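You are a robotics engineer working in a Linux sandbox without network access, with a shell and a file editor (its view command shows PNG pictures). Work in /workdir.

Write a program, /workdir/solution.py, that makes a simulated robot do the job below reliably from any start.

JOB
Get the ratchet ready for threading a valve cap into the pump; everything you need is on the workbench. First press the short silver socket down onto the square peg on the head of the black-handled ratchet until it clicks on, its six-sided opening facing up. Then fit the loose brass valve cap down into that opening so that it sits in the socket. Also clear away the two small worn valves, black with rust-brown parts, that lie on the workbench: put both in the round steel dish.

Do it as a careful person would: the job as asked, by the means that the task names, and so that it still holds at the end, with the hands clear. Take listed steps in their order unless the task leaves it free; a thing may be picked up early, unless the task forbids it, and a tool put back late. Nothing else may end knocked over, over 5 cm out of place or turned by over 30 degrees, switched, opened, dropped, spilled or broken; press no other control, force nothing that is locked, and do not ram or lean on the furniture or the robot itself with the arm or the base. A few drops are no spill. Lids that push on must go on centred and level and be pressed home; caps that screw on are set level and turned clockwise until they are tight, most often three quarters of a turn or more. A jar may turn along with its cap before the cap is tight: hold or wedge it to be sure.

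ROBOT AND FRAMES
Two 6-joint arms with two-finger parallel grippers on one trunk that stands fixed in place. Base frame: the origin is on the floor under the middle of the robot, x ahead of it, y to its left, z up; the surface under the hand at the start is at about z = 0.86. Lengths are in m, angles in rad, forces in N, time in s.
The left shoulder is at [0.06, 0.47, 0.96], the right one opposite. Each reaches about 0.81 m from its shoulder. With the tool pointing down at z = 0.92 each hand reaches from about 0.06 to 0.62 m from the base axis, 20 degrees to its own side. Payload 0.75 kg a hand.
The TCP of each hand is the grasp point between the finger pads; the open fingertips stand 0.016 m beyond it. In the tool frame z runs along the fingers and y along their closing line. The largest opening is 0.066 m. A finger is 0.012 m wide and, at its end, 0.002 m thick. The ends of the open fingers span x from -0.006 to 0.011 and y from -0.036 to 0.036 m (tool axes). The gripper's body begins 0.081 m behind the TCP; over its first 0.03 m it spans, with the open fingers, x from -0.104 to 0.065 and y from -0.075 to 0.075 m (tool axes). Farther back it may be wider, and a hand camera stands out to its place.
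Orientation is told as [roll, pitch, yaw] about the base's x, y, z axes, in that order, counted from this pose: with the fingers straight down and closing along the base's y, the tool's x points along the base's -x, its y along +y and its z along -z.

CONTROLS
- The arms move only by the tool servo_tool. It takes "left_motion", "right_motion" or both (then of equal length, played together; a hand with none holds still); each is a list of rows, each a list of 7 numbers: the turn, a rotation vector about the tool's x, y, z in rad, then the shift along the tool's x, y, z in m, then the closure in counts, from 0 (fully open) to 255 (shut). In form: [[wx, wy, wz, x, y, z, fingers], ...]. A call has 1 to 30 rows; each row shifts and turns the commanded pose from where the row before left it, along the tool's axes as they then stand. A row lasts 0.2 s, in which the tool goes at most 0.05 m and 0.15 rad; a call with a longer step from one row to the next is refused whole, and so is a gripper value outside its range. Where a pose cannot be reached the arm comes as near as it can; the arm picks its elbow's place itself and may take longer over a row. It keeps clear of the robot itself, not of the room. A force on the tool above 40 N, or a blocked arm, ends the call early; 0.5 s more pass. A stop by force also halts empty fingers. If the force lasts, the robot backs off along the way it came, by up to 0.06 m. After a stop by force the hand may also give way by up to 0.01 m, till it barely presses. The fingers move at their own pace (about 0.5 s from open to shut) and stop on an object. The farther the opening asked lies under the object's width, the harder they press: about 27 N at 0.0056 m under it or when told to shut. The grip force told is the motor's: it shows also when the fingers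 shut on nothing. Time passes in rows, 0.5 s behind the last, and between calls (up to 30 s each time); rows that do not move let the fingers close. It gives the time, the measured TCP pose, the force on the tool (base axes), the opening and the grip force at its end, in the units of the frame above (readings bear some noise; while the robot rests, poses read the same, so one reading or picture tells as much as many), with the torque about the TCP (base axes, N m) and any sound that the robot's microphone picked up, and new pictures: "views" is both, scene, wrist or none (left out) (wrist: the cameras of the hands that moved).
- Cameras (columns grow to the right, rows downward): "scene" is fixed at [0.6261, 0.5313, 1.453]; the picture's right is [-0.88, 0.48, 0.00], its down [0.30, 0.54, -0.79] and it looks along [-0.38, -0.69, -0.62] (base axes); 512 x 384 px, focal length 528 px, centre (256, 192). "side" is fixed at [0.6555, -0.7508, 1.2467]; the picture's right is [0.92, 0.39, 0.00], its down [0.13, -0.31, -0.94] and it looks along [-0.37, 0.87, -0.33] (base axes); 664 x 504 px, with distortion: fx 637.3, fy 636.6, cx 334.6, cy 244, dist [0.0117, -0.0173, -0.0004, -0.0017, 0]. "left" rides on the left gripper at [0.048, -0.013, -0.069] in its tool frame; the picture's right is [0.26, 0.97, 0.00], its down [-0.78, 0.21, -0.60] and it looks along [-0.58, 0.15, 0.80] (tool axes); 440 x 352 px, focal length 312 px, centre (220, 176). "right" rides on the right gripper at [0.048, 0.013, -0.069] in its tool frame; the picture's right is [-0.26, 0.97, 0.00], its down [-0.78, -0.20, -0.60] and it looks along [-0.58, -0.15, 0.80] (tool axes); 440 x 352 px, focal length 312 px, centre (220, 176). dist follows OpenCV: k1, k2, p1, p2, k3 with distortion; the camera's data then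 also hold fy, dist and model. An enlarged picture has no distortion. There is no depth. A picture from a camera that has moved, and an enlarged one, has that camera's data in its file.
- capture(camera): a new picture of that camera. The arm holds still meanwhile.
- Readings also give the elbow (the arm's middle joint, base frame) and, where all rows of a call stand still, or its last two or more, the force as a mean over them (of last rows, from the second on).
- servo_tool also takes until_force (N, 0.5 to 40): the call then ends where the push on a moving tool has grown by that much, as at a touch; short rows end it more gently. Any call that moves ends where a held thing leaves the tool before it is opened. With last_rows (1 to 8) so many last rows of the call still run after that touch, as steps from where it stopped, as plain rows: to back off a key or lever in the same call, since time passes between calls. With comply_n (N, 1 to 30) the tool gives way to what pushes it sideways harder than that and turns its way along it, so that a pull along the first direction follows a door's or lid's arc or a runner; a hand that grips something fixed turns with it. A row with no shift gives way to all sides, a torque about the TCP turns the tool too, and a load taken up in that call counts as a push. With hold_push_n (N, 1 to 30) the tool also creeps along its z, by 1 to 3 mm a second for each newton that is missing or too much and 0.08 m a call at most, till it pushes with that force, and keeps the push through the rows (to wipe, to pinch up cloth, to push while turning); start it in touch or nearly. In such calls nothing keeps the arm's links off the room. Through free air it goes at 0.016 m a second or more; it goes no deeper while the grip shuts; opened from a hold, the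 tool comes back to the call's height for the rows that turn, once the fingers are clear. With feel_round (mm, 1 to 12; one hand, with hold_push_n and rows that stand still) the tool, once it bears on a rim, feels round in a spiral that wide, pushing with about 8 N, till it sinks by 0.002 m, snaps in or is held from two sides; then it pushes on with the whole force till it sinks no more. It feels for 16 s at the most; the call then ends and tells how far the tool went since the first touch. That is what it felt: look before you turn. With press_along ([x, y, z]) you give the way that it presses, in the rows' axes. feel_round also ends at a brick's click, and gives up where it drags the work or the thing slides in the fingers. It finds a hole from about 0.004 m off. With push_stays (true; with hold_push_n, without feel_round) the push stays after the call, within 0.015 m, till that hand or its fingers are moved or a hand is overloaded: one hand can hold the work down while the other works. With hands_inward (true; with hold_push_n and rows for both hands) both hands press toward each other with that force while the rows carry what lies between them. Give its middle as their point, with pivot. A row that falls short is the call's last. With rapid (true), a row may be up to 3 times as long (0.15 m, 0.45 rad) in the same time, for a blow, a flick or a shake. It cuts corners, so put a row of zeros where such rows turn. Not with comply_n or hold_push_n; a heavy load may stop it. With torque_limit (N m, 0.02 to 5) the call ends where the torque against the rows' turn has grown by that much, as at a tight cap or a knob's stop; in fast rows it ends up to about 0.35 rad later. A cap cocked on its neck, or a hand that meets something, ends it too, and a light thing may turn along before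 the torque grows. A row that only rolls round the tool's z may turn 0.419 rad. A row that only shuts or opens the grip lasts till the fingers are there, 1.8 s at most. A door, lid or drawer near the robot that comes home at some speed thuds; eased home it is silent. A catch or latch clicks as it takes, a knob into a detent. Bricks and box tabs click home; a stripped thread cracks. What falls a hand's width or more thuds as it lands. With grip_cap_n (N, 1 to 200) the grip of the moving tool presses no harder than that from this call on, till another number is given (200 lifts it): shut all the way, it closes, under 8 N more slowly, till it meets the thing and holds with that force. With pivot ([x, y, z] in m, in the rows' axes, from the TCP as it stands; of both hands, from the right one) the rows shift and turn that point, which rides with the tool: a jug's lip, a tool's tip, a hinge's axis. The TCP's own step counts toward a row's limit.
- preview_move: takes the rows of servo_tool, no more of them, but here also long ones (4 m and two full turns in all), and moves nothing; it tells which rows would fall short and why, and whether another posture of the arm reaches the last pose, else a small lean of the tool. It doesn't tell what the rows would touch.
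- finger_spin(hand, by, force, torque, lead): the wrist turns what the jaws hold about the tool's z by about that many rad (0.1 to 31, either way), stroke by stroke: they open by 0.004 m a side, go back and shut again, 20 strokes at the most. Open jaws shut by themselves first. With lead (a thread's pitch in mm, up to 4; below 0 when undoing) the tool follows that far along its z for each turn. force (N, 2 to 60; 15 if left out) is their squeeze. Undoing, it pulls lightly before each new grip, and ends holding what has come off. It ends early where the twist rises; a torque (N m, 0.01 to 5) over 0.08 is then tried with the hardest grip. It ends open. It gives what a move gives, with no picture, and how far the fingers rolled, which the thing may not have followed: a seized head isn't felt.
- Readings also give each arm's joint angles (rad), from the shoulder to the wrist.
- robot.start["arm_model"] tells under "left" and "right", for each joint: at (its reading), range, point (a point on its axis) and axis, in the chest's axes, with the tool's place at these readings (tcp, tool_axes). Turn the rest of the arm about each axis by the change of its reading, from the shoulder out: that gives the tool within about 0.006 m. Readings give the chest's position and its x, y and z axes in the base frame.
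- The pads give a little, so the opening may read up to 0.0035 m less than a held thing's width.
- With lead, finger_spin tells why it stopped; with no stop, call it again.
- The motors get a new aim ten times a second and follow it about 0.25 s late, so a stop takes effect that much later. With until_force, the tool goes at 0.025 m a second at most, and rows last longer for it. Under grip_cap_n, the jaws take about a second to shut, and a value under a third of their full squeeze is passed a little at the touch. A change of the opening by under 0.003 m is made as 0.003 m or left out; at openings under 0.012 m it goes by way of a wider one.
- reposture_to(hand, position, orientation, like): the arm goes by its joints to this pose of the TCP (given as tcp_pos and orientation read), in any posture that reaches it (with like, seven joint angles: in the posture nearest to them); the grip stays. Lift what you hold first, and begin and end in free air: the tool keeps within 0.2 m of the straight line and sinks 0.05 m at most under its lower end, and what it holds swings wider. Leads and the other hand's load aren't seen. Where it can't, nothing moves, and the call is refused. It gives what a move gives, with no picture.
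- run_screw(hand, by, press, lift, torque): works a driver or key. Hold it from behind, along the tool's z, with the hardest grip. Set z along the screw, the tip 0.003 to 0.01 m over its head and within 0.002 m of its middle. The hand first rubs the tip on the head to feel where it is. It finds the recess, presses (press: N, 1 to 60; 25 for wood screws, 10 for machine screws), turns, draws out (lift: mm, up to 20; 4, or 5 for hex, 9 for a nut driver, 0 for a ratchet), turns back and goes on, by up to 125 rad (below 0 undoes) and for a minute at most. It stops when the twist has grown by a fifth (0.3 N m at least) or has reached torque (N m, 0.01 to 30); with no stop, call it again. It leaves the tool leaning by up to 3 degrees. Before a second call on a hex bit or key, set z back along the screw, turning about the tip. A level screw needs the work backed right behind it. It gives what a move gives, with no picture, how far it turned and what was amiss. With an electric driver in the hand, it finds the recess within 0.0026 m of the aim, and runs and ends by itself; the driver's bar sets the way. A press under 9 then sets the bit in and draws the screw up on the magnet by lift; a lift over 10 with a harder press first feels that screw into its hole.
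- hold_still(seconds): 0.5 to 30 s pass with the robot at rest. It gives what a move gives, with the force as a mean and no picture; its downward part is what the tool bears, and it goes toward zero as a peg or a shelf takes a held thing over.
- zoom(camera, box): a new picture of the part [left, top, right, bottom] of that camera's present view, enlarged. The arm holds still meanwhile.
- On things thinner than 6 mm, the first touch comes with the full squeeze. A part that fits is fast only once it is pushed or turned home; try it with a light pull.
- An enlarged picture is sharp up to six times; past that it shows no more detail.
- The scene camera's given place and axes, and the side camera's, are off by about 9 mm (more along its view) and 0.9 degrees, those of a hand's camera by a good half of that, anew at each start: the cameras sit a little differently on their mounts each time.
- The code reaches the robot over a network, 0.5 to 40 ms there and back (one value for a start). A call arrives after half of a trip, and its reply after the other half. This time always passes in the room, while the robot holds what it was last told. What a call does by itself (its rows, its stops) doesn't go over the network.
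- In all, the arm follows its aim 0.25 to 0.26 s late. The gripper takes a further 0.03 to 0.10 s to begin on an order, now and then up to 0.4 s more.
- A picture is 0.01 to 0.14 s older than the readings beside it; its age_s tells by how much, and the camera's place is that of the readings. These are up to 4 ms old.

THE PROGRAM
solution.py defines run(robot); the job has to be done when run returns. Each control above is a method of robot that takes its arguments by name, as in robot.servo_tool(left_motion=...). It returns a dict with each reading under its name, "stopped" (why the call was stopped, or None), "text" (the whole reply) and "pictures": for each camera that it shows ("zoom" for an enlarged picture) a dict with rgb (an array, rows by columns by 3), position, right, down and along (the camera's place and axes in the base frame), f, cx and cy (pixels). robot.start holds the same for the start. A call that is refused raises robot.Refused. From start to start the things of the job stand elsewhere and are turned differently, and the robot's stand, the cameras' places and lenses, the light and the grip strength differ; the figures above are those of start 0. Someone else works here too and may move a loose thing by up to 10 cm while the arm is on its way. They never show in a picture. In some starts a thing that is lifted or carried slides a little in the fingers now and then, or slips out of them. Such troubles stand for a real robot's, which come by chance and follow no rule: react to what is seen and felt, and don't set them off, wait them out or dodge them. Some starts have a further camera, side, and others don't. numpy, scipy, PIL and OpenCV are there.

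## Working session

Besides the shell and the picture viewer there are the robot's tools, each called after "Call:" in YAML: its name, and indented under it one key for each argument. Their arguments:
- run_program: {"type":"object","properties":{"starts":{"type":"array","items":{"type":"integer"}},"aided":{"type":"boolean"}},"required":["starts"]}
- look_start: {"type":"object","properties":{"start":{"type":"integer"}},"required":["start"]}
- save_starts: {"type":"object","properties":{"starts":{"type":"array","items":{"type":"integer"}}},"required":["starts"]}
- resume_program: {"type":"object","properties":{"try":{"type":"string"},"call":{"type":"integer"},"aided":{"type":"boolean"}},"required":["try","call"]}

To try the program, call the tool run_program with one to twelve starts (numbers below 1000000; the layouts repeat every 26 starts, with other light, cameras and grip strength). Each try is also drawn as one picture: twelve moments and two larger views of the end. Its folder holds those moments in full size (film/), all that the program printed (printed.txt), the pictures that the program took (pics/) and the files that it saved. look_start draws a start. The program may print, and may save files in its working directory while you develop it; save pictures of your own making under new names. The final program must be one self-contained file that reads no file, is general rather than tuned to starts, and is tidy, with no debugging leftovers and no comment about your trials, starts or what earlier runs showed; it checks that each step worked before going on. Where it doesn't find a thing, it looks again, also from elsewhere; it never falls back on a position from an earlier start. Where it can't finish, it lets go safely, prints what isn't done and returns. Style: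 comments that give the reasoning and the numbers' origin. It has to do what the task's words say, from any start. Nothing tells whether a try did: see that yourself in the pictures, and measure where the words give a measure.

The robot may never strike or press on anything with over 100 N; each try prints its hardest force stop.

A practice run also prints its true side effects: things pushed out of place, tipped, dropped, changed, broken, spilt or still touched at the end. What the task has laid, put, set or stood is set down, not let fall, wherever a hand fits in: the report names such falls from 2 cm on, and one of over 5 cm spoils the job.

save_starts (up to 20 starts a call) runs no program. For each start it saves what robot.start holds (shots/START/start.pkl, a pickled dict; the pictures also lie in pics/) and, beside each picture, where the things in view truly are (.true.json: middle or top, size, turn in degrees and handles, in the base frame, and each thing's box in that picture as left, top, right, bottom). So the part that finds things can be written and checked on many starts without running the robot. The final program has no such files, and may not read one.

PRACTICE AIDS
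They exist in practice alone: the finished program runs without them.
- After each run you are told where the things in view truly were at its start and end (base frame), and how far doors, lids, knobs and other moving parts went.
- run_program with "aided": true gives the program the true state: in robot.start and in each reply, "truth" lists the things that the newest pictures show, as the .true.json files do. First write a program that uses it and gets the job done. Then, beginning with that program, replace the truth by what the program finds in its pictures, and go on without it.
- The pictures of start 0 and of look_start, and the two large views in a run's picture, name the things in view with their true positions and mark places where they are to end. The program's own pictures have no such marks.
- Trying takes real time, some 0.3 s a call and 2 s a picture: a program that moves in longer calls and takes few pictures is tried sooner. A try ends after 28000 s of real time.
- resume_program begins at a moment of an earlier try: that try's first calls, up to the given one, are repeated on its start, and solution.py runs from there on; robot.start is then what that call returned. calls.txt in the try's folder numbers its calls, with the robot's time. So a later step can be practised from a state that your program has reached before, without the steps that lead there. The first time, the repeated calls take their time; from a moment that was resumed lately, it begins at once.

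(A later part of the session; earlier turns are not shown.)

View /workdir/m.png

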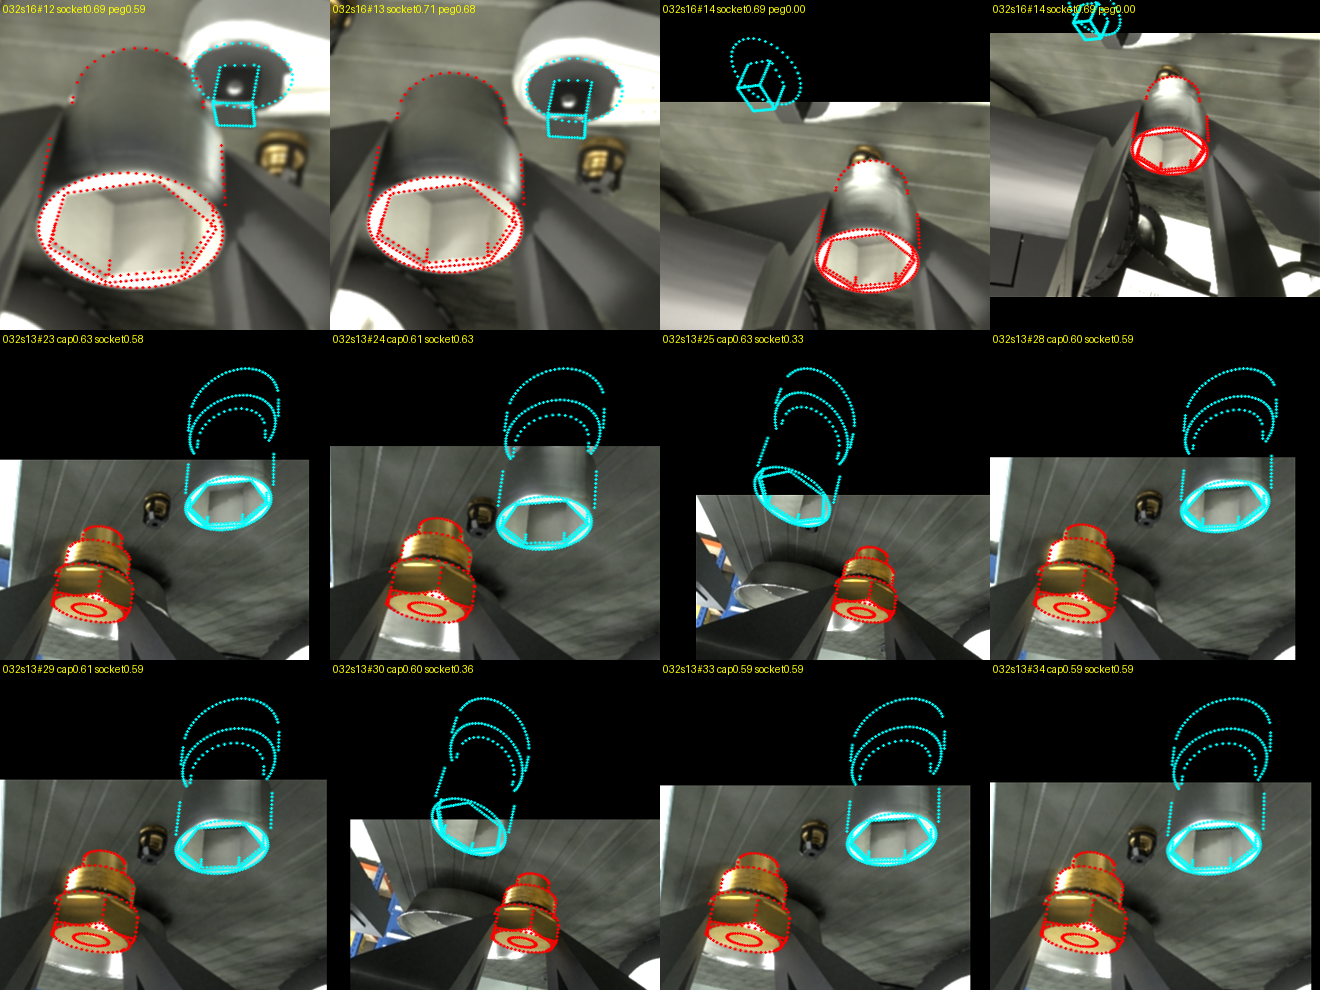

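```bash
cd /workdir && wc -l p*.py d2_dev.py && cat dev.sh && cat p0_head.py p1_arm.py
```

```text
   63 p0_head.py
  220 p1_arm.py
  218 p2_plan.py
  211 p3_fit.py
  367 p4_see.py
  164 p5_bench.py
  335 p6_job.py
   53 d2_dev.py
 1631 total
#!/bin/bash
cat p0_head.py p1_arm.py p2_plan.py p3_fit.py p4_see.py p5_bench.py p6_job.py d2_dev.py > solution.py
python3 -m pyflakes solution.py 2>/dev/null || python3 -m py_compile solution.py
"""Press the socket onto the ratchet, seat the valve cap in it, put the two worn valves in the dish.

Lengths are in m and angles in rad; places are in the base frame unless a name says otherwise.
"""
from dataclasses import dataclass, field, replace
from functools import cached_property, lru_cache, partial
from itertools import product

import cv2
import numpy as np

BENCH = 0.86                    # height of the bench top, from the job sheet
UP = np.array([0.0, 0.0, 1.0])
FINGERS_DOWN = np.diag([-1.0, 1.0, -1.0])   # the tool's axes at orientation [0, 0, 0]
FULL_OPENING = 0.066
FINGERTIP = 0.016               # the fingertips' place along the tool's z


class Setback(Exception):
    """A step did not come off; the job looks again and goes on from what it sees."""


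def turn(vector):
    """The rotation matrix of a rotation vector."""
    return cv2.Rodrigues(np.asarray(vector, float))[0]


def turn_vector(matrix):
    """The rotation vector of a rotation matrix."""
    sine = np.array([matrix[2, 1] - matrix[1, 2], matrix[0, 2] - matrix[2, 0], matrix[1, 0] - matrix[0, 1]]) / 2
    size, cosine = np.linalg.norm(sine), (np.trace(matrix) - 1) / 2
    if cosine < -0.99:          # near a half turn the sine no longer gives the axis
        return cv2.Rodrigues(matrix)[0].ravel()
    return sine * np.arctan2(size, cosine) / max(size, 1e-12)


def hand_axes(yaw, lean):
    """Tool axes with the camera looking toward yaw and the fingers leaning that way from the vertical."""
    return turn([0, 0, yaw]) @ turn([0, -lean, 0]) @ FINGERS_DOWN


def heading(yaw):
    return np.stack([np.cos(yaw), np.sin(yaw), np.zeros_like(yaw)], -1)


def bearing(vector):
    return np.arctan2(vector[1], vector[0])


def nearest(angle, reference, period):
    """Of the angles that equal this one up to the period, the one nearest to the reference."""
    return reference + (angle - reference + period / 2) % period - period / 2


def angle_between(a, b):
    return float(np.arccos(np.clip(a @ b, -1, 1)))


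def span(a, b):
    """The distance between two places, seen from above."""
    return float(np.hypot(a[0] - b[0], a[1] - b[1]))


# ---------------------------------------------------------------- arms

class Arm:
    """One arm, moved so that its soft joints end where they are wanted.

    Each joint stops short of its command, by an amount that depends on the way it last moved (friction) and on
    its load. The commands therefore carry an offset for each joint; the offsets are learned as the arm works.
    """

    JOINTS = [0, 1, 3, 4, 5, 6]                         # the third of the seven readings is a fixed joint
    SIDE = np.array([1, 1, 1, 1, -1, 1.0])              # the way each joint makes a fine approach
    RUN_UP = np.array([5, 10, 12, 8, 22, 8]) * 1e-3     # a little more than each joint's slack
    WRIST_TO_TCP = 0.2

    def __init__(self, robot, name):
        self.robot, self.name = robot, name
        self.mirror = -1 if name == "left" else 1       # the sense of the first and last joint
        model = robot.start["arm_model"][name]
        chest, axes = np.array(robot.start["chest position"]), np.array(robot.start["chest axes"])
        self.home = np.array(model["at"])[self.JOINTS]
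        self.ranges = np.array(model["range"])[self.JOINTS]
        self.pivots = np.array(model["point"])[self.JOINTS] @ axes + chest
        self.hinges = np.array(model["axis"])[self.JOINTS] @ axes
        self.hinges /= np.linalg.norm(self.hinges, axis=1)[:, None]
        self.home_tcp = np.array(model["tcp"]) @ axes + chest
        self.home_axes = turn(turn_vector((np.array(model["tool_axes"]) @ axes).T))
        self.shoulder = self.pivots[1]
        self.lag = np.array([3, 9, 8, 4, -7, 2]) * 1e-3  # command less reading after a move toward SIDE
        self.closure = 0.0
        self.clicked = False                            # set when the microphone hears something snap home
        self.read(robot.start)
        self.command = self.tcp, self.axes
        self.restart_path()

    def listen(self, reply):
        self.clicked |= "snap" in reply["text"]
        return reply

    def read(self, reply):
        self.listen(reply)
        self.force = np.array(reply[self.name + "_contact_force"])
        self.tcp = np.array(reply[self.name + "_tcp_pos"])
        roll, pitch, yaw = reply[self.name + "_orientation"]
        self.axes = turn([0, 0, yaw]) @ turn([0, pitch, 0]) @ turn([roll, 0, 0]) @ FINGERS_DOWN
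        self.opening = reply[self.name + "_opening"]
        self.q = self.inverse(self.tcp, self.axes, np.array(reply[self.name + "_joint angles"])[self.JOINTS])

    def forward(self, q):
        """The TCP, the tool's axes and the Jacobian at these joint angles."""
        rotation, shift, hinges, pivots = np.eye(3), np.zeros(3), [], []
        for hinge, pivot, angle in zip(self.hinges, self.pivots, q - self.home):
            hinges.append(rotation @ hinge)
            pivots.append(rotation @ pivot + shift)
            rotation = rotation @ turn(hinge * angle)
            shift = pivots[-1] - rotation @ pivot
        tcp, hinges = rotation @ self.home_tcp + shift, np.array(hinges)
        return tcp, rotation @ self.home_axes, np.vstack([np.cross(hinges, tcp - np.array(pivots)).T, hinges.T])

    def inverse(self, tcp, axes, q):
        """The joint angles for a pose, by damped Newton steps from q."""
        for _ in range(30):
            at, turned, jacobian = self.forward(q)
            error = np.r_[tcp - at, turn_vector(axes @ turned.T)]
            if np.abs(error).max() < 1e-6:
                break
            step = np.linalg.solve(jacobian.T @ jacobian + 1e-6 * np.eye(6), jacobian.T @ error)
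            q = q + step * min(1, 0.3 / np.abs(step).max())
            q[2] = max(q[2], 0.3)       # the elbow is straight at 0.2; past that it would flip
        return q

    def stretch(self, tcp, axes):
        """How far the wrist is from the shoulder at this pose; upper arm and forearm make 0.606 together."""
        return np.linalg.norm(tcp - self.WRIST_TO_TCP * axes[:, 2] - self.shoulder)

    def posture(self, tcp, axes):
        """The elbow-up joint angles for a pose, or None if it is near a joint's end or a straight wrist."""
        if not 0.22 < self.stretch(tcp, axes) < 0.6:
            return None
        out = bearing(tcp - self.WRIST_TO_TCP * axes[:, 2] - self.shoulder)
        roll = out - nearest(bearing(axes[:, 1]) - np.pi / 2, out, 2 * np.pi)
        q = self.inverse(tcp, axes, np.array([self.mirror * out, 0.3, 1.1, 0, 1.0, self.mirror * roll]))
        inside = np.all(q > self.ranges[:, 0] + 0.08) and np.all(q < self.ranges[:, 1] - 0.08)
        reached = np.linalg.norm(self.forward(q)[0] - tcp) < 1e-4
        return q if inside and reached and q[4] > 0.25 and abs(q[3]) < 1.6 else None

    def back_lag(self, q):
        """The offsets after a move against SIDE: friction reverses, and at the shoulder it grows with the reach."""
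        tcp, axes, _ = self.forward(q)
        reach = span(tcp - self.WRIST_TO_TCP * axes[:, 2], self.shoulder)
        return self.lag - self.SIDE * np.array([7, 8 + 70 * reach, 15, 7, 14, 7]) * 1e-3

    def restart_path(self):
        """Let the next path begin where the arm is, without whatever push it has on."""
        self.wanted = self.q
        ends = self.lag, self.back_lag(self.q)
        self.offset = np.clip(self.commanded_joints() - self.q, np.minimum(*ends), np.maximum(*ends))

    def commanded_joints(self):
        return self.inverse(*self.command, self.q)

    def play(self, aims):
        """Command these joint angles one after the other, as rows within the limits of a row and of a call."""
        rows, poses = [], []
        tcp, axes = self.command
        for aim in aims:
            to_tcp, to_axes, _ = self.forward(aim)
            shift, spin = to_tcp - tcp, turn_vector(axes.T @ to_axes)
            parts = 1 + int(max(np.linalg.norm(shift) / 0.048, np.linalg.norm(spin) / 0.145))
            for _ in range(parts):
                rows.append([*(spin / parts).tolist(), *(axes.T @ shift / parts).tolist(), self.closure])
                tcp, axes = tcp + shift / parts, axes @ turn(spin / parts)
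                poses.append((tcp, axes))
        for first in range(0, len(rows), 30):
            self.send(rows[first:first + 30])
            self.command = poses[first:first + 30][-1]

    def send(self, rows):
        try:
            reply = self.robot.servo_tool(**{self.name + "_motion": rows})
        except self.robot.Refused as refusal:
            raise Setback(f"a move was refused ({refusal})") from refusal
        self.read(reply)
        if reply["stopped"]:
            self.command = self.tcp, self.axes          # a stop makes the measured pose the commanded one
            self.restart_path()
            raise Setback(reply["stopped"])

    def aims_along(self, postures):
        """The commands that take the joints through these postures; a joint that reverses takes up its slack first."""
        aims = []
        for q in postures:
            way = (q - self.wanted) * self.SIDE
            offset = np.where(way > 0.0007, self.lag, np.where(way < -0.0007, self.back_lag(q), self.offset))
            if np.abs(offset - self.offset).max() > 0.004:
                aims.append(self.wanted + offset)
            self.wanted, self.offset = q, offset
            aims.append(q + offset)
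        return aims

    def postures_along(self, poses):
        postures = [self.wanted]
        for tcp, axes in poses:
            postures.append(self.inverse(tcp, axes, postures[-1]))
        return postures[1:]

    def follow(self, poses):
        """Go through these closely spaced poses, to a millimetre or two."""
        self.play(self.aims_along(self.postures_along(poses)))

    def shift(self, vector, step=0.02):
        """Go straight by this vector from where the tool is, at one step a row."""
        self.restart_path()
        parts = int(np.ceil(np.linalg.norm(vector) / step))
        self.follow([(self.tcp + np.array(vector) * (k + 1) / parts, self.axes) for k in range(parts)])

    def travel(self, tcp, axes, height, step=0.035):
        """Go up to the height, across, and down to the pose.

        The way across is straight; the tool turns on it as it would with all joints moving evenly, which keeps
        the wrist off its ends.
        """
        if self.tcp[2] < height - 0.004:
            self.shift((height - self.tcp[2]) * UP, min(step, 0.02))
        over = np.r_[tcp[:2], max(height, tcp[2])]
        goal = self.posture(tcp, axes)
        if goal is None:
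            raise Setback("a pose is out of reach")
        self.restart_path()
        start, goal = self.q, self.inverse(over, axes, goal)
        parts = 1 + int(max(np.linalg.norm(over - self.tcp) / step, np.abs(goal - start).max() / 0.12))
        postures = []
        for part in np.arange(1, parts + 1) / parts:
            q = start + part * (goal - start)
            postures.append(self.inverse(self.tcp + part * (over - self.tcp), self.forward(q)[1], q))
        self.play(self.aims_along(postures))
        if over[2] > tcp[2] + 0.002:
            self.shift(tcp - self.tcp)

    def place(self, tcp, axes, tolerance=0.001, tries=3):
        """Settle on a nearby pose: every joint comes up to it from its SIDE, where its lag is repeatable."""
        for _ in range(tries):
            q = self.inverse(tcp, axes, self.q)
            self.restart_path()
            back = self.aims_along([q - self.SIDE * self.RUN_UP])[-1]
            self.play([back, back, q + self.lag - self.SIDE * self.RUN_UP / 2, q + self.lag])
            self.lag += 0.7 * (self.commanded_joints() - self.q - self.lag)
            if np.linalg.norm((self.tcp - tcp) * [1, 1, 0.5]) < tolerance:
                break
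        self.restart_path()

    def lower(self, tcp, axes, beyond):
        """Go straight down to the pose and up to so far beyond it, until what is underneath holds the tool back."""
        self.restart_path()
        for height in np.arange(self.tcp[2] - tcp[2] - 0.004, -beyond - 0.004, -0.004):
            height = max(height, -beyond)
            self.follow([(tcp + (height + step) * UP, axes) for step in (0.002, 0)])
            if self.tcp[2] - tcp[2] > height + 0.003:
                break

    def press(self, most):
        """Push straight down, a few newtons more each time, until something snaps home or the force is reached.

        Each joint is commanded on by the torque that a downward force puts on it, so the push has no sideways part.
        """
        for _ in range(9):
            if self.clicked or self.force[2] > most:
                break
            self.play([self.commanded_joints() - 0.015 * self.forward(self.q)[2][2]])
            log('    press', mm(self.tcp), self.force, self.clicked)  #D

    def ease(self):
        """Take off whatever push the arm has on."""
        self.restart_path()
        self.follow([(self.tcp, self.axes)])

    def fingers(self, opening):
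        self.closure = float(np.clip(255 * (1 - opening / FULL_OPENING), 0, 255))
        self.send([[0, 0, 0, 0, 0, 0, self.closure]])
```

```bash
cd /workdir && cat p2_plan.py p3_fit.py
```

```text
# ---------------------------------------------------------------- things and room for the hand

@dataclass
class Kind:
    profile: list       # radius and height of the corners of its outline from the side, from the foot up
    width: float        # between the fingers
    grip: float         # how far from its foot the middle of the fingers' hold belongs
    period: float       # the turn about its axis after which it looks the same
    lying_tilt: float   # of its axis from the vertical when it rests on its side
    glint: float        # how high over the bench its brightest part is

    @property
    def height(self):
        return self.profile[-1][1]


# Sizes as measured in the hand cameras' pictures. The cap is held by its hexagon alone, which stays above the socket.
KINDS = {
    "socket": Kind([(0.012, 0), (0.015, 0.012), (0.015, 0.032)], 0.030, 0.020, np.pi / 3, np.pi / 2, 0.027),
    "cap": Kind([(0.0063, 0), (0.0099, 0.007), (0.012, 0.016), (0.012, 0.025)], 0.022, 0.0235, np.pi / 3, 1.36, 0.015),
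    "valve": Kind([(0.0077, 0), (0.0077, 0.0145), (0.0048, 0.018)], 0.014, 0.012, np.pi / 2, np.pi / 2, 0.008),
}
DISH_RADIUS, DISH_HEIGHT, DISH_FLOOR = 0.075, 0.042, 0.014
PEG_TOP, PEG_LENGTH = 0.0325, 0.0105    # the peg's top is measured from the bench
RATCHET_LENGTH = 0.225                  # from the peg to the end of the handle
SOCKET_DEPTH = 0.0175                   # of its six-sided opening
SEAT = PEG_TOP - PEG_LENGTH             # the height of the socket's foot when it is on
APPROACH, RELEASE = 0.024, 0.016        # how much wider than a part the fingers open to come round it and to leave it
HEIGHT_DOUBT = 0.012                    # how far the bench may seem to lie off its true height
HOLD = np.array([0.0, 0.0, 0.010])      # the middle of the fingers' hold, in the tool frame


@dataclass(eq=False)
class Thing:
    """A thing's pose. Its z runs from its foot to its top; its x points to a corner, or along the ratchet's handle."""
    kind: str
    foot: np.ndarray        # the middle of its lower end; of ratchet and peg, the bench under the peg
    axes: np.ndarray = field(default_factory=lambda: np.eye(3))
    score: float = 0.0      # how well the picture agrees with it, from 0 to 1

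    @property
    def axis(self):
        return self.axes[:, 2]

    @property
    def yaw(self):
        return bearing(self.axes[:, 0])

    @property
    def tilt(self):
        return angle_between(self.axis, UP)

    @property
    def middle(self):
        return self.at(KINDS[self.kind].height / 2) if self.kind in KINDS else self.foot

    def at(self, height):
        return self.foot + height * self.axis

    def moved(self, rotation, shift):
        return replace(self, foot=rotation @ self.foot + shift, axes=rotation @ self.axes)

    def seen_from(self, tcp, axes):
        """The thing in the frame of a tool at this pose."""
        return self.moved(axes.T, -axes.T @ tcp)

    def turned(self, rotation):
        return replace(self, axes=rotation @ self.axes)

    def hull(self):
        ring = heading(np.arange(12) * np.pi / 6)
        return np.vstack([radius * ring + z * UP for radius, z in KINDS[self.kind].profile]) @ self.axes.T + self.foot

    def resting(self, place):
        """The thing as it is turned, with its middle over the place and its lowest point at that height."""
        return self.moved(np.eye(3), place - np.r_[self.middle[:2], self.hull()[:, 2].min()])

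    def hold(self):
        """Where to take it. Upside down it is taken by the end that is up; the fingertips stay off the bench."""
        point = self.at(KINDS[self.kind].grip if self.tilt < 2.3 else KINDS[self.kind].height / 3)
        return np.r_[point[:2], max(point[2], self.hull()[:, 2].min() + 0.011)]

    def extent(self, points):
        """How far each point is from the thing as seen from above, and the height of the thing's top."""
        if self.kind == "dish":
            rim = np.hypot(*(points - self.foot)[:, :2].T) - DISH_RADIUS
            return np.maximum(rim, -rim - 0.012), BENCH + DISH_HEIGHT
        if self.kind == "ratchet":
            spine, radius, top = RATCHET_LENGTH * heading(self.yaw), 0.016, BENCH + PEG_TOP
        else:
            kind = KINDS[self.kind]
            spine, radius, top = kind.height * self.axis, max(kind.profile)[0], self.hull()[:, 2].max()
        flat, spine = (points - self.foot)[:, :2], spine[:2]
        along = np.clip(flat @ spine / (spine @ spine + 1e-12), 0, 1)
        return np.hypot(*(flat - along[:, None] * spine).T) - radius, top


def likeliest(things):
    return max(things, key=lambda thing: thing.score, default=None)


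def lattice(xs, ys, zs):
    """Points about a centimetre apart through a box."""
    ticks = [np.linspace(low, high, 2 + int((high - low) / 0.014)) for low, high in (xs, ys, zs)]
    return np.stack(np.meshgrid(*ticks), -1).reshape(-1, 3)


# The job sheet gives the body's outline; the pictures show it to be a cross of the fingers' rail and two mounts.
HAND_BODY = np.vstack([lattice((-0.03, 0.03), (-0.075, 0.075), (-0.115, -0.081)),
                       lattice((-0.104, -0.03), (-0.037, 0.037), (-0.125, -0.081)),
                       lattice((0.03, 0.065), (-0.035, 0.035), (-0.115, -0.065))])


def finger_point(opening, side, back, edge, outer=False):
    """A point in the tool frame, so far back from a fingertip, on the finger's edge toward (1) or off (-1) the camera.

    A finger is a wedge; its slopes were measured in the pictures.
    """
    thickness = 0.0017 + 0.34 * back if outer else 0.0
    return np.array([edge * (0.005 + back * (0.2 if edge > 0 else 0.35)),
                     side * (opening / 2 + 0.0967 * back + thickness), FINGERTIP - back])


@lru_cache
def finger_points(opening, side, length):
    return np.array([finger_point(opening, side, back, edge, outer)
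                     for back in np.linspace(0, length, 8) for edge in (-1, 1) for outer in (False, True)])


def hand_points(opening):
    """Points that outline the hand, in the tool frame."""
    return np.vstack([HAND_BODY, finger_points(opening, -1, 0.07), finger_points(opening, 1, 0.07)])


def washer_front(y):
    """The x up to which there is room: the washer stands at the back of the bench, its wheel ahead on the right."""
    return np.where(y < 0.03, 0.505, 0.555)


def crowding(tcp, axes, opening, others):
    """The cost of the hand's coming close to other things, the bench or the washer at this pose."""
    points = hand_points(opening) @ axes.T + tcp
    gaps = [points[:len(HAND_BODY), 2].min() - BENCH]
    for thing in others:
        aside, top = thing.extent(points)
        gaps.append(np.maximum(aside, points[:, 2] - top).min())
    # Where the hand has a thing to fetch, there is room at least to a little behind that thing.
    hold = tcp + axes @ HOLD
    washer = (points[:, 0] - np.maximum(washer_front(points[:, 1]), hold[0] + 0.025)).max()
    # A gap of 15 mm covers the errors of the looks and of the arm; a narrower one costs ever more.
    return sum((max(0.0, 0.015 - gap) / 0.006) ** 2 for gap in gaps) + (max(0.0, washer) / 0.008) ** 2


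@dataclass
class Way:
    """A pose for a hand, and how awkward it is."""
    hand: "Hand"
    tcp: np.ndarray
    axes: np.ndarray
    cost: float
    goal: Thing = None      # where that brings what the hand holds


def way_at(hand, tcp, axes, opening, others):
    """The pose with its cost, or None if it or the approach from above is out of reach."""
    twist = nearest(bearing(axes[:, 1]) - np.pi / 2 - bearing(tcp - hand.shoulder), 0, 2 * np.pi)
    stretch = hand.stretch(np.r_[tcp[:2], max(tcp[2], BENCH + 0.08)], axes)
    q = hand.posture(tcp, axes) if abs(twist) < 2.6 and stretch < 0.592 else None
    if q is None:
        return None
    # Best are a slight lean, a hand in line with its arm, and an elbow and a wrist that are not nearly straight.
    strains = [(lean_of(axes) - 0.26) / 0.5, twist, max(0.0, stretch - 0.55) / 0.03, max(0.0, 0.45 - q[4]) / 0.15]
    return Way(hand, tcp, axes, np.square(strains).sum() + crowding(tcp, axes, opening, others))


def cheapest(ways):
    return min(filter(None, ways), key=lambda way: way.cost, default=None)


def lean_of(axes):
    """The lean of hand_axes that these tool axes have."""
    return np.arctan2(-axes[2, 0], -axes[2, 2])


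YAWS = np.radians(np.arange(-180, 180, 15))
LEANS = np.radians([-39, -34, -28, -20, -10, 5, 15, 22, 30, 38, 43, 48])    # beyond these the gripper's body meets the bench


def ways_to(hands, place, yaws, leans, opening, others, spot=HOLD):
    """The ways in which these hands can bring a spot of the tool frame to a place, the best first."""
    poses = [hand_axes(yaw, lean) for yaw in yaws for lean in leans]
    ways = [way_at(hand, place - axes @ spot, axes, opening, others) for hand in hands for axes in poses]
    return sorted(filter(None, ways), key=lambda way: way.cost)


def carrying(held, goal):
    """The TCP and axes at which a thing, given in the tool frame, has the pose of the goal."""
    axes = goal.axes @ held.axes.T
    return goal.foot - axes @ held.foot, axes


def delivery(hand, held, goals, others):
    """The best way to bring a held thing to one of the goals, each given with its own cost, or None."""
    best = None
    for cost, goal in sorted(goals, key=lambda entry: entry[0]):
        if best and cost >= best.cost:
            break
        way = way_at(hand, *carrying(held, goal), KINDS[held.kind].width + RELEASE, others)
        best = cheapest([best, way and replace(way, cost=way.cost + cost, goal=goal)])
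    return best


def unrest(part):
    """The cost of letting go of a part turned like this: it should come to rest upright, and without much of a fall."""
    rests = [(0.0, 0), (KINDS[part.kind].lying_tilt, 10), (np.pi, 25)]
    return min(cost + ((part.tilt - tilt) / 0.1) ** 2 for tilt, cost in rests)


# ---------------------------------------------------------------- fitting outlines to pictures

class View:
    """A picture with its camera's place; blocked marks the pixels that show something in the way."""

    def __init__(self, picture, rotation, shift):
        """The rotation and shift take the camera from where the picture says it is to where it is taken to be."""
        self.eye = rotation @ picture["position"] + shift
        self.axes = np.array([picture["right"], picture["down"], picture["along"]]) @ rotation.T
        self.focal = picture["f"]
        self.centre = np.array([picture["cx"], picture["cy"]]) - 0.5    # as an index into the array
        self.rgb = cv2.GaussianBlur(picture["rgb"].astype(np.float32), (0, 0), 0.8)
        self.blocked = np.zeros(self.rgb.shape[:2], np.uint8)

    def depth(self, points):
        return (points - self.eye) @ self.axes[2]

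    def pixels(self, points):
        seen = (points - self.eye) @ self.axes.T
        return self.centre + self.focal * seen[..., :2] / np.maximum(seen[..., 2:], 1e-3)

    def shows(self, pixels, margin=2):
        height, width = self.blocked.shape
        column, row = np.moveaxis(np.round(pixels).astype(int), -1, 0)
        inside = (column >= margin) & (column < width - margin) & (row >= margin) & (row < height - margin)
        return inside & (self.blocked[row.clip(0, height - 1), column.clip(0, width - 1)] == 0)

    def block(self, points):
        """Mark what lies behind the convex body with these corners."""
        hull = cv2.convexHull(np.round(self.pixels(points)).clip(-9999, 9999).astype(np.int32))
        cv2.fillConvexPoly(self.blocked, hull, 1)

    @cached_property
    def tone_map(self):
        """Log colours relative to the mat, which fills most of any view: that cancels exposure and colour cast."""
        level = np.log(self.rgb + 10)
        return level - np.median(level[::4, ::4], axis=(0, 1))

    @cached_property
    def edge_map(self):
        """For each pixel cos and sin of twice its edge's direction, fading out where the edge is faint.

        Contrast is taken as a ratio, so that exposure does not matter, and its sign is dropped, since shiny metal
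        may be lighter or darker than what is behind it.
        """
        across, down = (cv2.Sobel(self.tone_map, -1, *order, scale=1 / 8) for order in ((1, 0), (0, 1)))
        xx, yy, xy = (across ** 2).mean(2), (down ** 2).mean(2), (across * down).mean(2)
        doubled = np.dstack([xx - yy, 2 * xy]) / (xx + yy + FAINT_EDGE ** 2)[..., None]
        return cv2.GaussianBlur(doubled * (self.blocked == 0)[..., None], (0, 0), 1.5)

    def edges_near(self, pixels, normals, reach):
        """For each pixel the offset along its normal to the likeliest edge, and that edge's strength from 0 to 1."""
        steps = np.arange(-reach - 1.5, reach + 1.6, 0.5)
        line = pixels[:, None] + steps[:, None] * normals[:, None]
        along = (normals[:, ::-1] * [1, -1])[:, None]
        profile = sum(sample(self.rgb, line + side * along) for side in (-1, 0, 1)) / 3
        slope = np.sqrt(((profile[:, 2:] - profile[:, :-2]) ** 2).mean(2))
        before, here, after = slope[:, :-2], slope[:, 1:-1], slope[:, 2:]
        contrast = here / (profile[:, 2:-2].mean(2) + 10)
        strength = contrast / (contrast + FAINT_EDGE) * ((here >= before) & (here > after))
        offset = steps[2:-2] + 0.25 * (after - before) / np.maximum(2 * here - before - after, 1e-6)
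        best = np.arange(len(pixels)), np.argmax(strength * np.exp(-(steps[2:-2] / reach) ** 2), axis=1)
        return offset[best].clip(-reach - 1, reach + 1), strength[best]


FAINT_EDGE = 0.04       # relative change in brightness per pixel; the mat's stripes and the grain stay under it


def sample(image, pixels):
    pixels = pixels.astype(np.float32)
    return cv2.remap(image, pixels[..., 0], pixels[..., 1], cv2.INTER_LINEAR, borderMode=cv2.BORDER_REPLICATE)


class Shape:
    """The edges of a thing in its own frame: z along its axis, x toward a corner, the origin at its foot."""

    SPACING = 0.0015

    def __init__(self, in_view=0.8):
        self.in_view = in_view      # the part of its outline that has to be in view for a full score
        self.rows = []      # point, tangent, outward directions of the two faces that meet there, 1 if smoothly
        self.cores = []     # radius, lower and upper z of the cylinders that hide edges behind them
        self.tones = []     # points, and the mix of red, green and blue and its percentile that is read there

    def line(self, start, end, face, other_face, smooth=False, spacing=SPACING):
        start, end = np.asarray(start, float), np.asarray(end, float)
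        length = np.linalg.norm(end - start)
        count = max(1, round(length / spacing))
        for part in (np.arange(count) + 0.5) / count:
            self.rows.append(np.r_[start + part * (end - start), (end - start) / length, face, other_face, smooth])
        return self

    @staticmethod
    def corners(radius, z, sides):
        """The corners of a polygon, or of a circle if sides is 0; a square has its faces toward x and y."""
        count = sides or 40
        angles = (np.arange(count + 1) + (0.5 if sides == 4 else 0)) * 2 * np.pi / count
        return np.c_[radius * np.cos(angles), radius * np.sin(angles), np.full(count + 1, z)]

    def marking(self, radius, z, sides=0, face=UP, spacing=SPACING):
        """A rim or opening in an end face, seen whenever that face is."""
        ring = self.corners(radius, z, sides)
        for start, end in zip(ring, ring[1:]):
            self.line(start, end, face, face, spacing=spacing)
        return self

    def body(self, radius, low, high, sides=0, lower_rim=False):
        """A prism or a cylinder."""
        lower, upper = self.corners(radius, low, sides), self.corners(radius, high, sides)
        faces = np.cross(lower[1:] - lower[:-1], UP) / np.linalg.norm(lower[1] - lower[0])
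        for k, face in enumerate(faces):
            self.line(lower[k], upper[k], face, faces[k - 1], smooth=not sides)
            if lower_rim:
                self.line(lower[k], lower[k + 1], face, -UP)
        self.cores.append((0.96 * radius * np.cos(np.pi / len(faces)), low + 0.0002, high - 0.0002))
        return self

    def tone(self, radius, z, mix, percentile=50):
        """Have the colour read on a ring; on the real thing the readings of all its rings add up to 1 or more."""
        self.tones.append((self.corners(radius, z, 24)[1:], np.array(mix, np.float32), percentile))
        return self

    def likeness(self, view, axes, foot, slides=np.zeros((1, 2))):
        """For each slide across the picture, how well the colours are the thing's own, from 0 to 1."""
        readings = [np.percentile(sample(view.tone_map, view.pixels(ring @ axes.T + foot)[:, None] + slides) @ mix,
                                  percentile, axis=0) for ring, mix, percentile in self.tones]
        return (2 * sum(readings) - 1).clip(0, 1) if readings else np.ones(len(slides))

    @cached_property
    def table(self):
        return np.array(self.rows)

    def outline(self, view, axes, foot):
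        """The edge points that face the camera at this pose, their pixels and their normals in the picture."""
        eye = axes.T @ (view.eye - foot)
        sight = eye - self.table[:, :3]
        first, second = (sight * self.table[:, 6:9]).sum(1), (sight * self.table[:, 9:12]).sum(1)
        # A face seen edge on is left out: all of its points would agree with any one strong line.
        facing = np.maximum(first, second) > 0.12 * np.linalg.norm(eye)
        rows = self.table[np.where(self.table[:, 12] > 0, first * second < 0, facing)]
        sight = eye - rows[:, :3]
        clear = np.ones(len(rows), bool)
        for radius, low, high in self.cores:
            # The stretch of the line of sight between the core's two heights, and its nearest point to the axis.
            ends = np.sort((np.array([low, high]) - rows[:, 2:3]) / (sight[:, 2:] + 1e-12), axis=1).clip(0, 1)
            nearest_part = -(rows[:, :2] * sight[:, :2]).sum(1) / ((sight[:, :2] ** 2).sum(1) + 1e-12)
            passing = rows[:, :2] + nearest_part.clip(*ends.T)[:, None] * sight[:, :2]
            clear &= (ends[:, 0] == ends[:, 1]) | (np.hypot(*passing.T) > radius)
        points = rows[clear, :3] @ axes.T + foot
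        pixels = view.pixels(points)
        along = view.pixels(points + 1e-4 * rows[clear, 3:6] @ axes.T) - pixels
        return points, pixels, along[:, ::-1] * [1, -1] / (np.linalg.norm(along, axis=1)[:, None] + 1e-12)


def refine(view, shape, fit, expected, slack, reaches=(5, 4, 3, 2, 2, 1.5)):
    """Draw a pose onto the nearest edges, by reweighted least squares.

    The pose is tied to the expected one: slack gives how far it may be off, along and then about the base's axes.
    """
    axes, foot = fit.axes, fit.foot
    for step, reach in enumerate((*reaches, 2)):
        points, pixels, normals = shape.outline(view, axes, foot)
        shown = view.shows(pixels)
        if shown.sum() <= 0.4 * shape.in_view * len(shown):
            return replace(fit, score=0.0)
        points, pixels, normals = points[shown], pixels[shown], normals[shown]
        offset, strength = view.edges_near(pixels, normals, reach)
        if step == len(reaches):
            # Some of the outline may be hidden at no cost; beyond that, what is not seen counts against it.
            score = (strength * np.exp(-offset ** 2 / 2)).sum() / max(len(offset), shape.in_view * len(shown))
            return Thing(fit.kind, foot, axes, float(score * shape.likeness(view, axes, foot)[0]))
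        across = np.c_[normals, -((pixels - view.centre) * normals).sum(1) / view.focal] @ view.axes
        across *= (view.focal / view.depth(points))[:, None]
        jacobian = np.c_[across, np.cross(points - foot, across)]
        # Neighbouring points err together, so all of them count as much as 40 points good to a pixel.
        weight = strength ** 2 / (1 + (2 * offset / reach) ** 2) ** 2 * 40 / len(offset)
        drift = np.r_[foot - expected.foot, turn_vector(axes @ expected.axes.T)]
        tie = 1 / np.square(slack)
        change = np.linalg.solve(jacobian.T @ (weight[:, None] * jacobian) + np.diag(tie),
                                 jacobian.T @ (weight * offset) - tie * drift)
        foot, axes = foot + change[:3], turn(change[3:]) @ axes


def search(view, shape, guesses, radius, slack, plane=UP):
    """The best fit of a shape within the radius of any of the guessed poses.

    Each guess's outline is slid across the picture, as if the thing moved in the plane with the given normal; the
    best few places are then refined.
    """
    tops = []
    for guess in guesses:
        points, pixels, normals = shape.outline(view, guess.axes, guess.foot)
        middle = points.mean(0)
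        if view.depth(middle) < 0.04:
            continue
        reach = 2 * min(80, int(radius * view.focal / view.depth(middle) / 2 + 1))
        slides = np.stack(np.meshgrid(*[np.arange(-reach, reach + 1, 2)] * 2), -1).reshape(-1, 2)
        doubled = np.c_[normals[:, 0] ** 2 - normals[:, 1] ** 2, 2 * normals[:, 0] * normals[:, 1]]
        places = (pixels[:, None] + slides).astype(np.float32)
        found = cv2.remap(view.edge_map, places[..., 0], places[..., 1], cv2.INTER_NEAREST)
        agreement = np.einsum("psk,pk->s", found, doubled.astype(np.float32)) / len(points)
        agreement *= shape.likeness(view, guess.axes, guess.foot, slides)
        ray = np.r_[(view.pixels(middle) + slides[agreement.argmax()] - view.centre) / view.focal, 1] @ view.axes
        moved = view.eye + ray * ((middle - view.eye) @ plane) / (ray @ plane) - middle
        if np.linalg.norm(moved) < 3 * radius:
            tops.append(replace(guess, foot=guess.foot + moved, score=agreement.max()))
    tops.sort(key=lambda top: -top.score)
    fits = [refine(view, shape, top, top, slack) for top in tops[:6]]
    return likeliest(fits) or replace(guesses[0], score=0.0)
```

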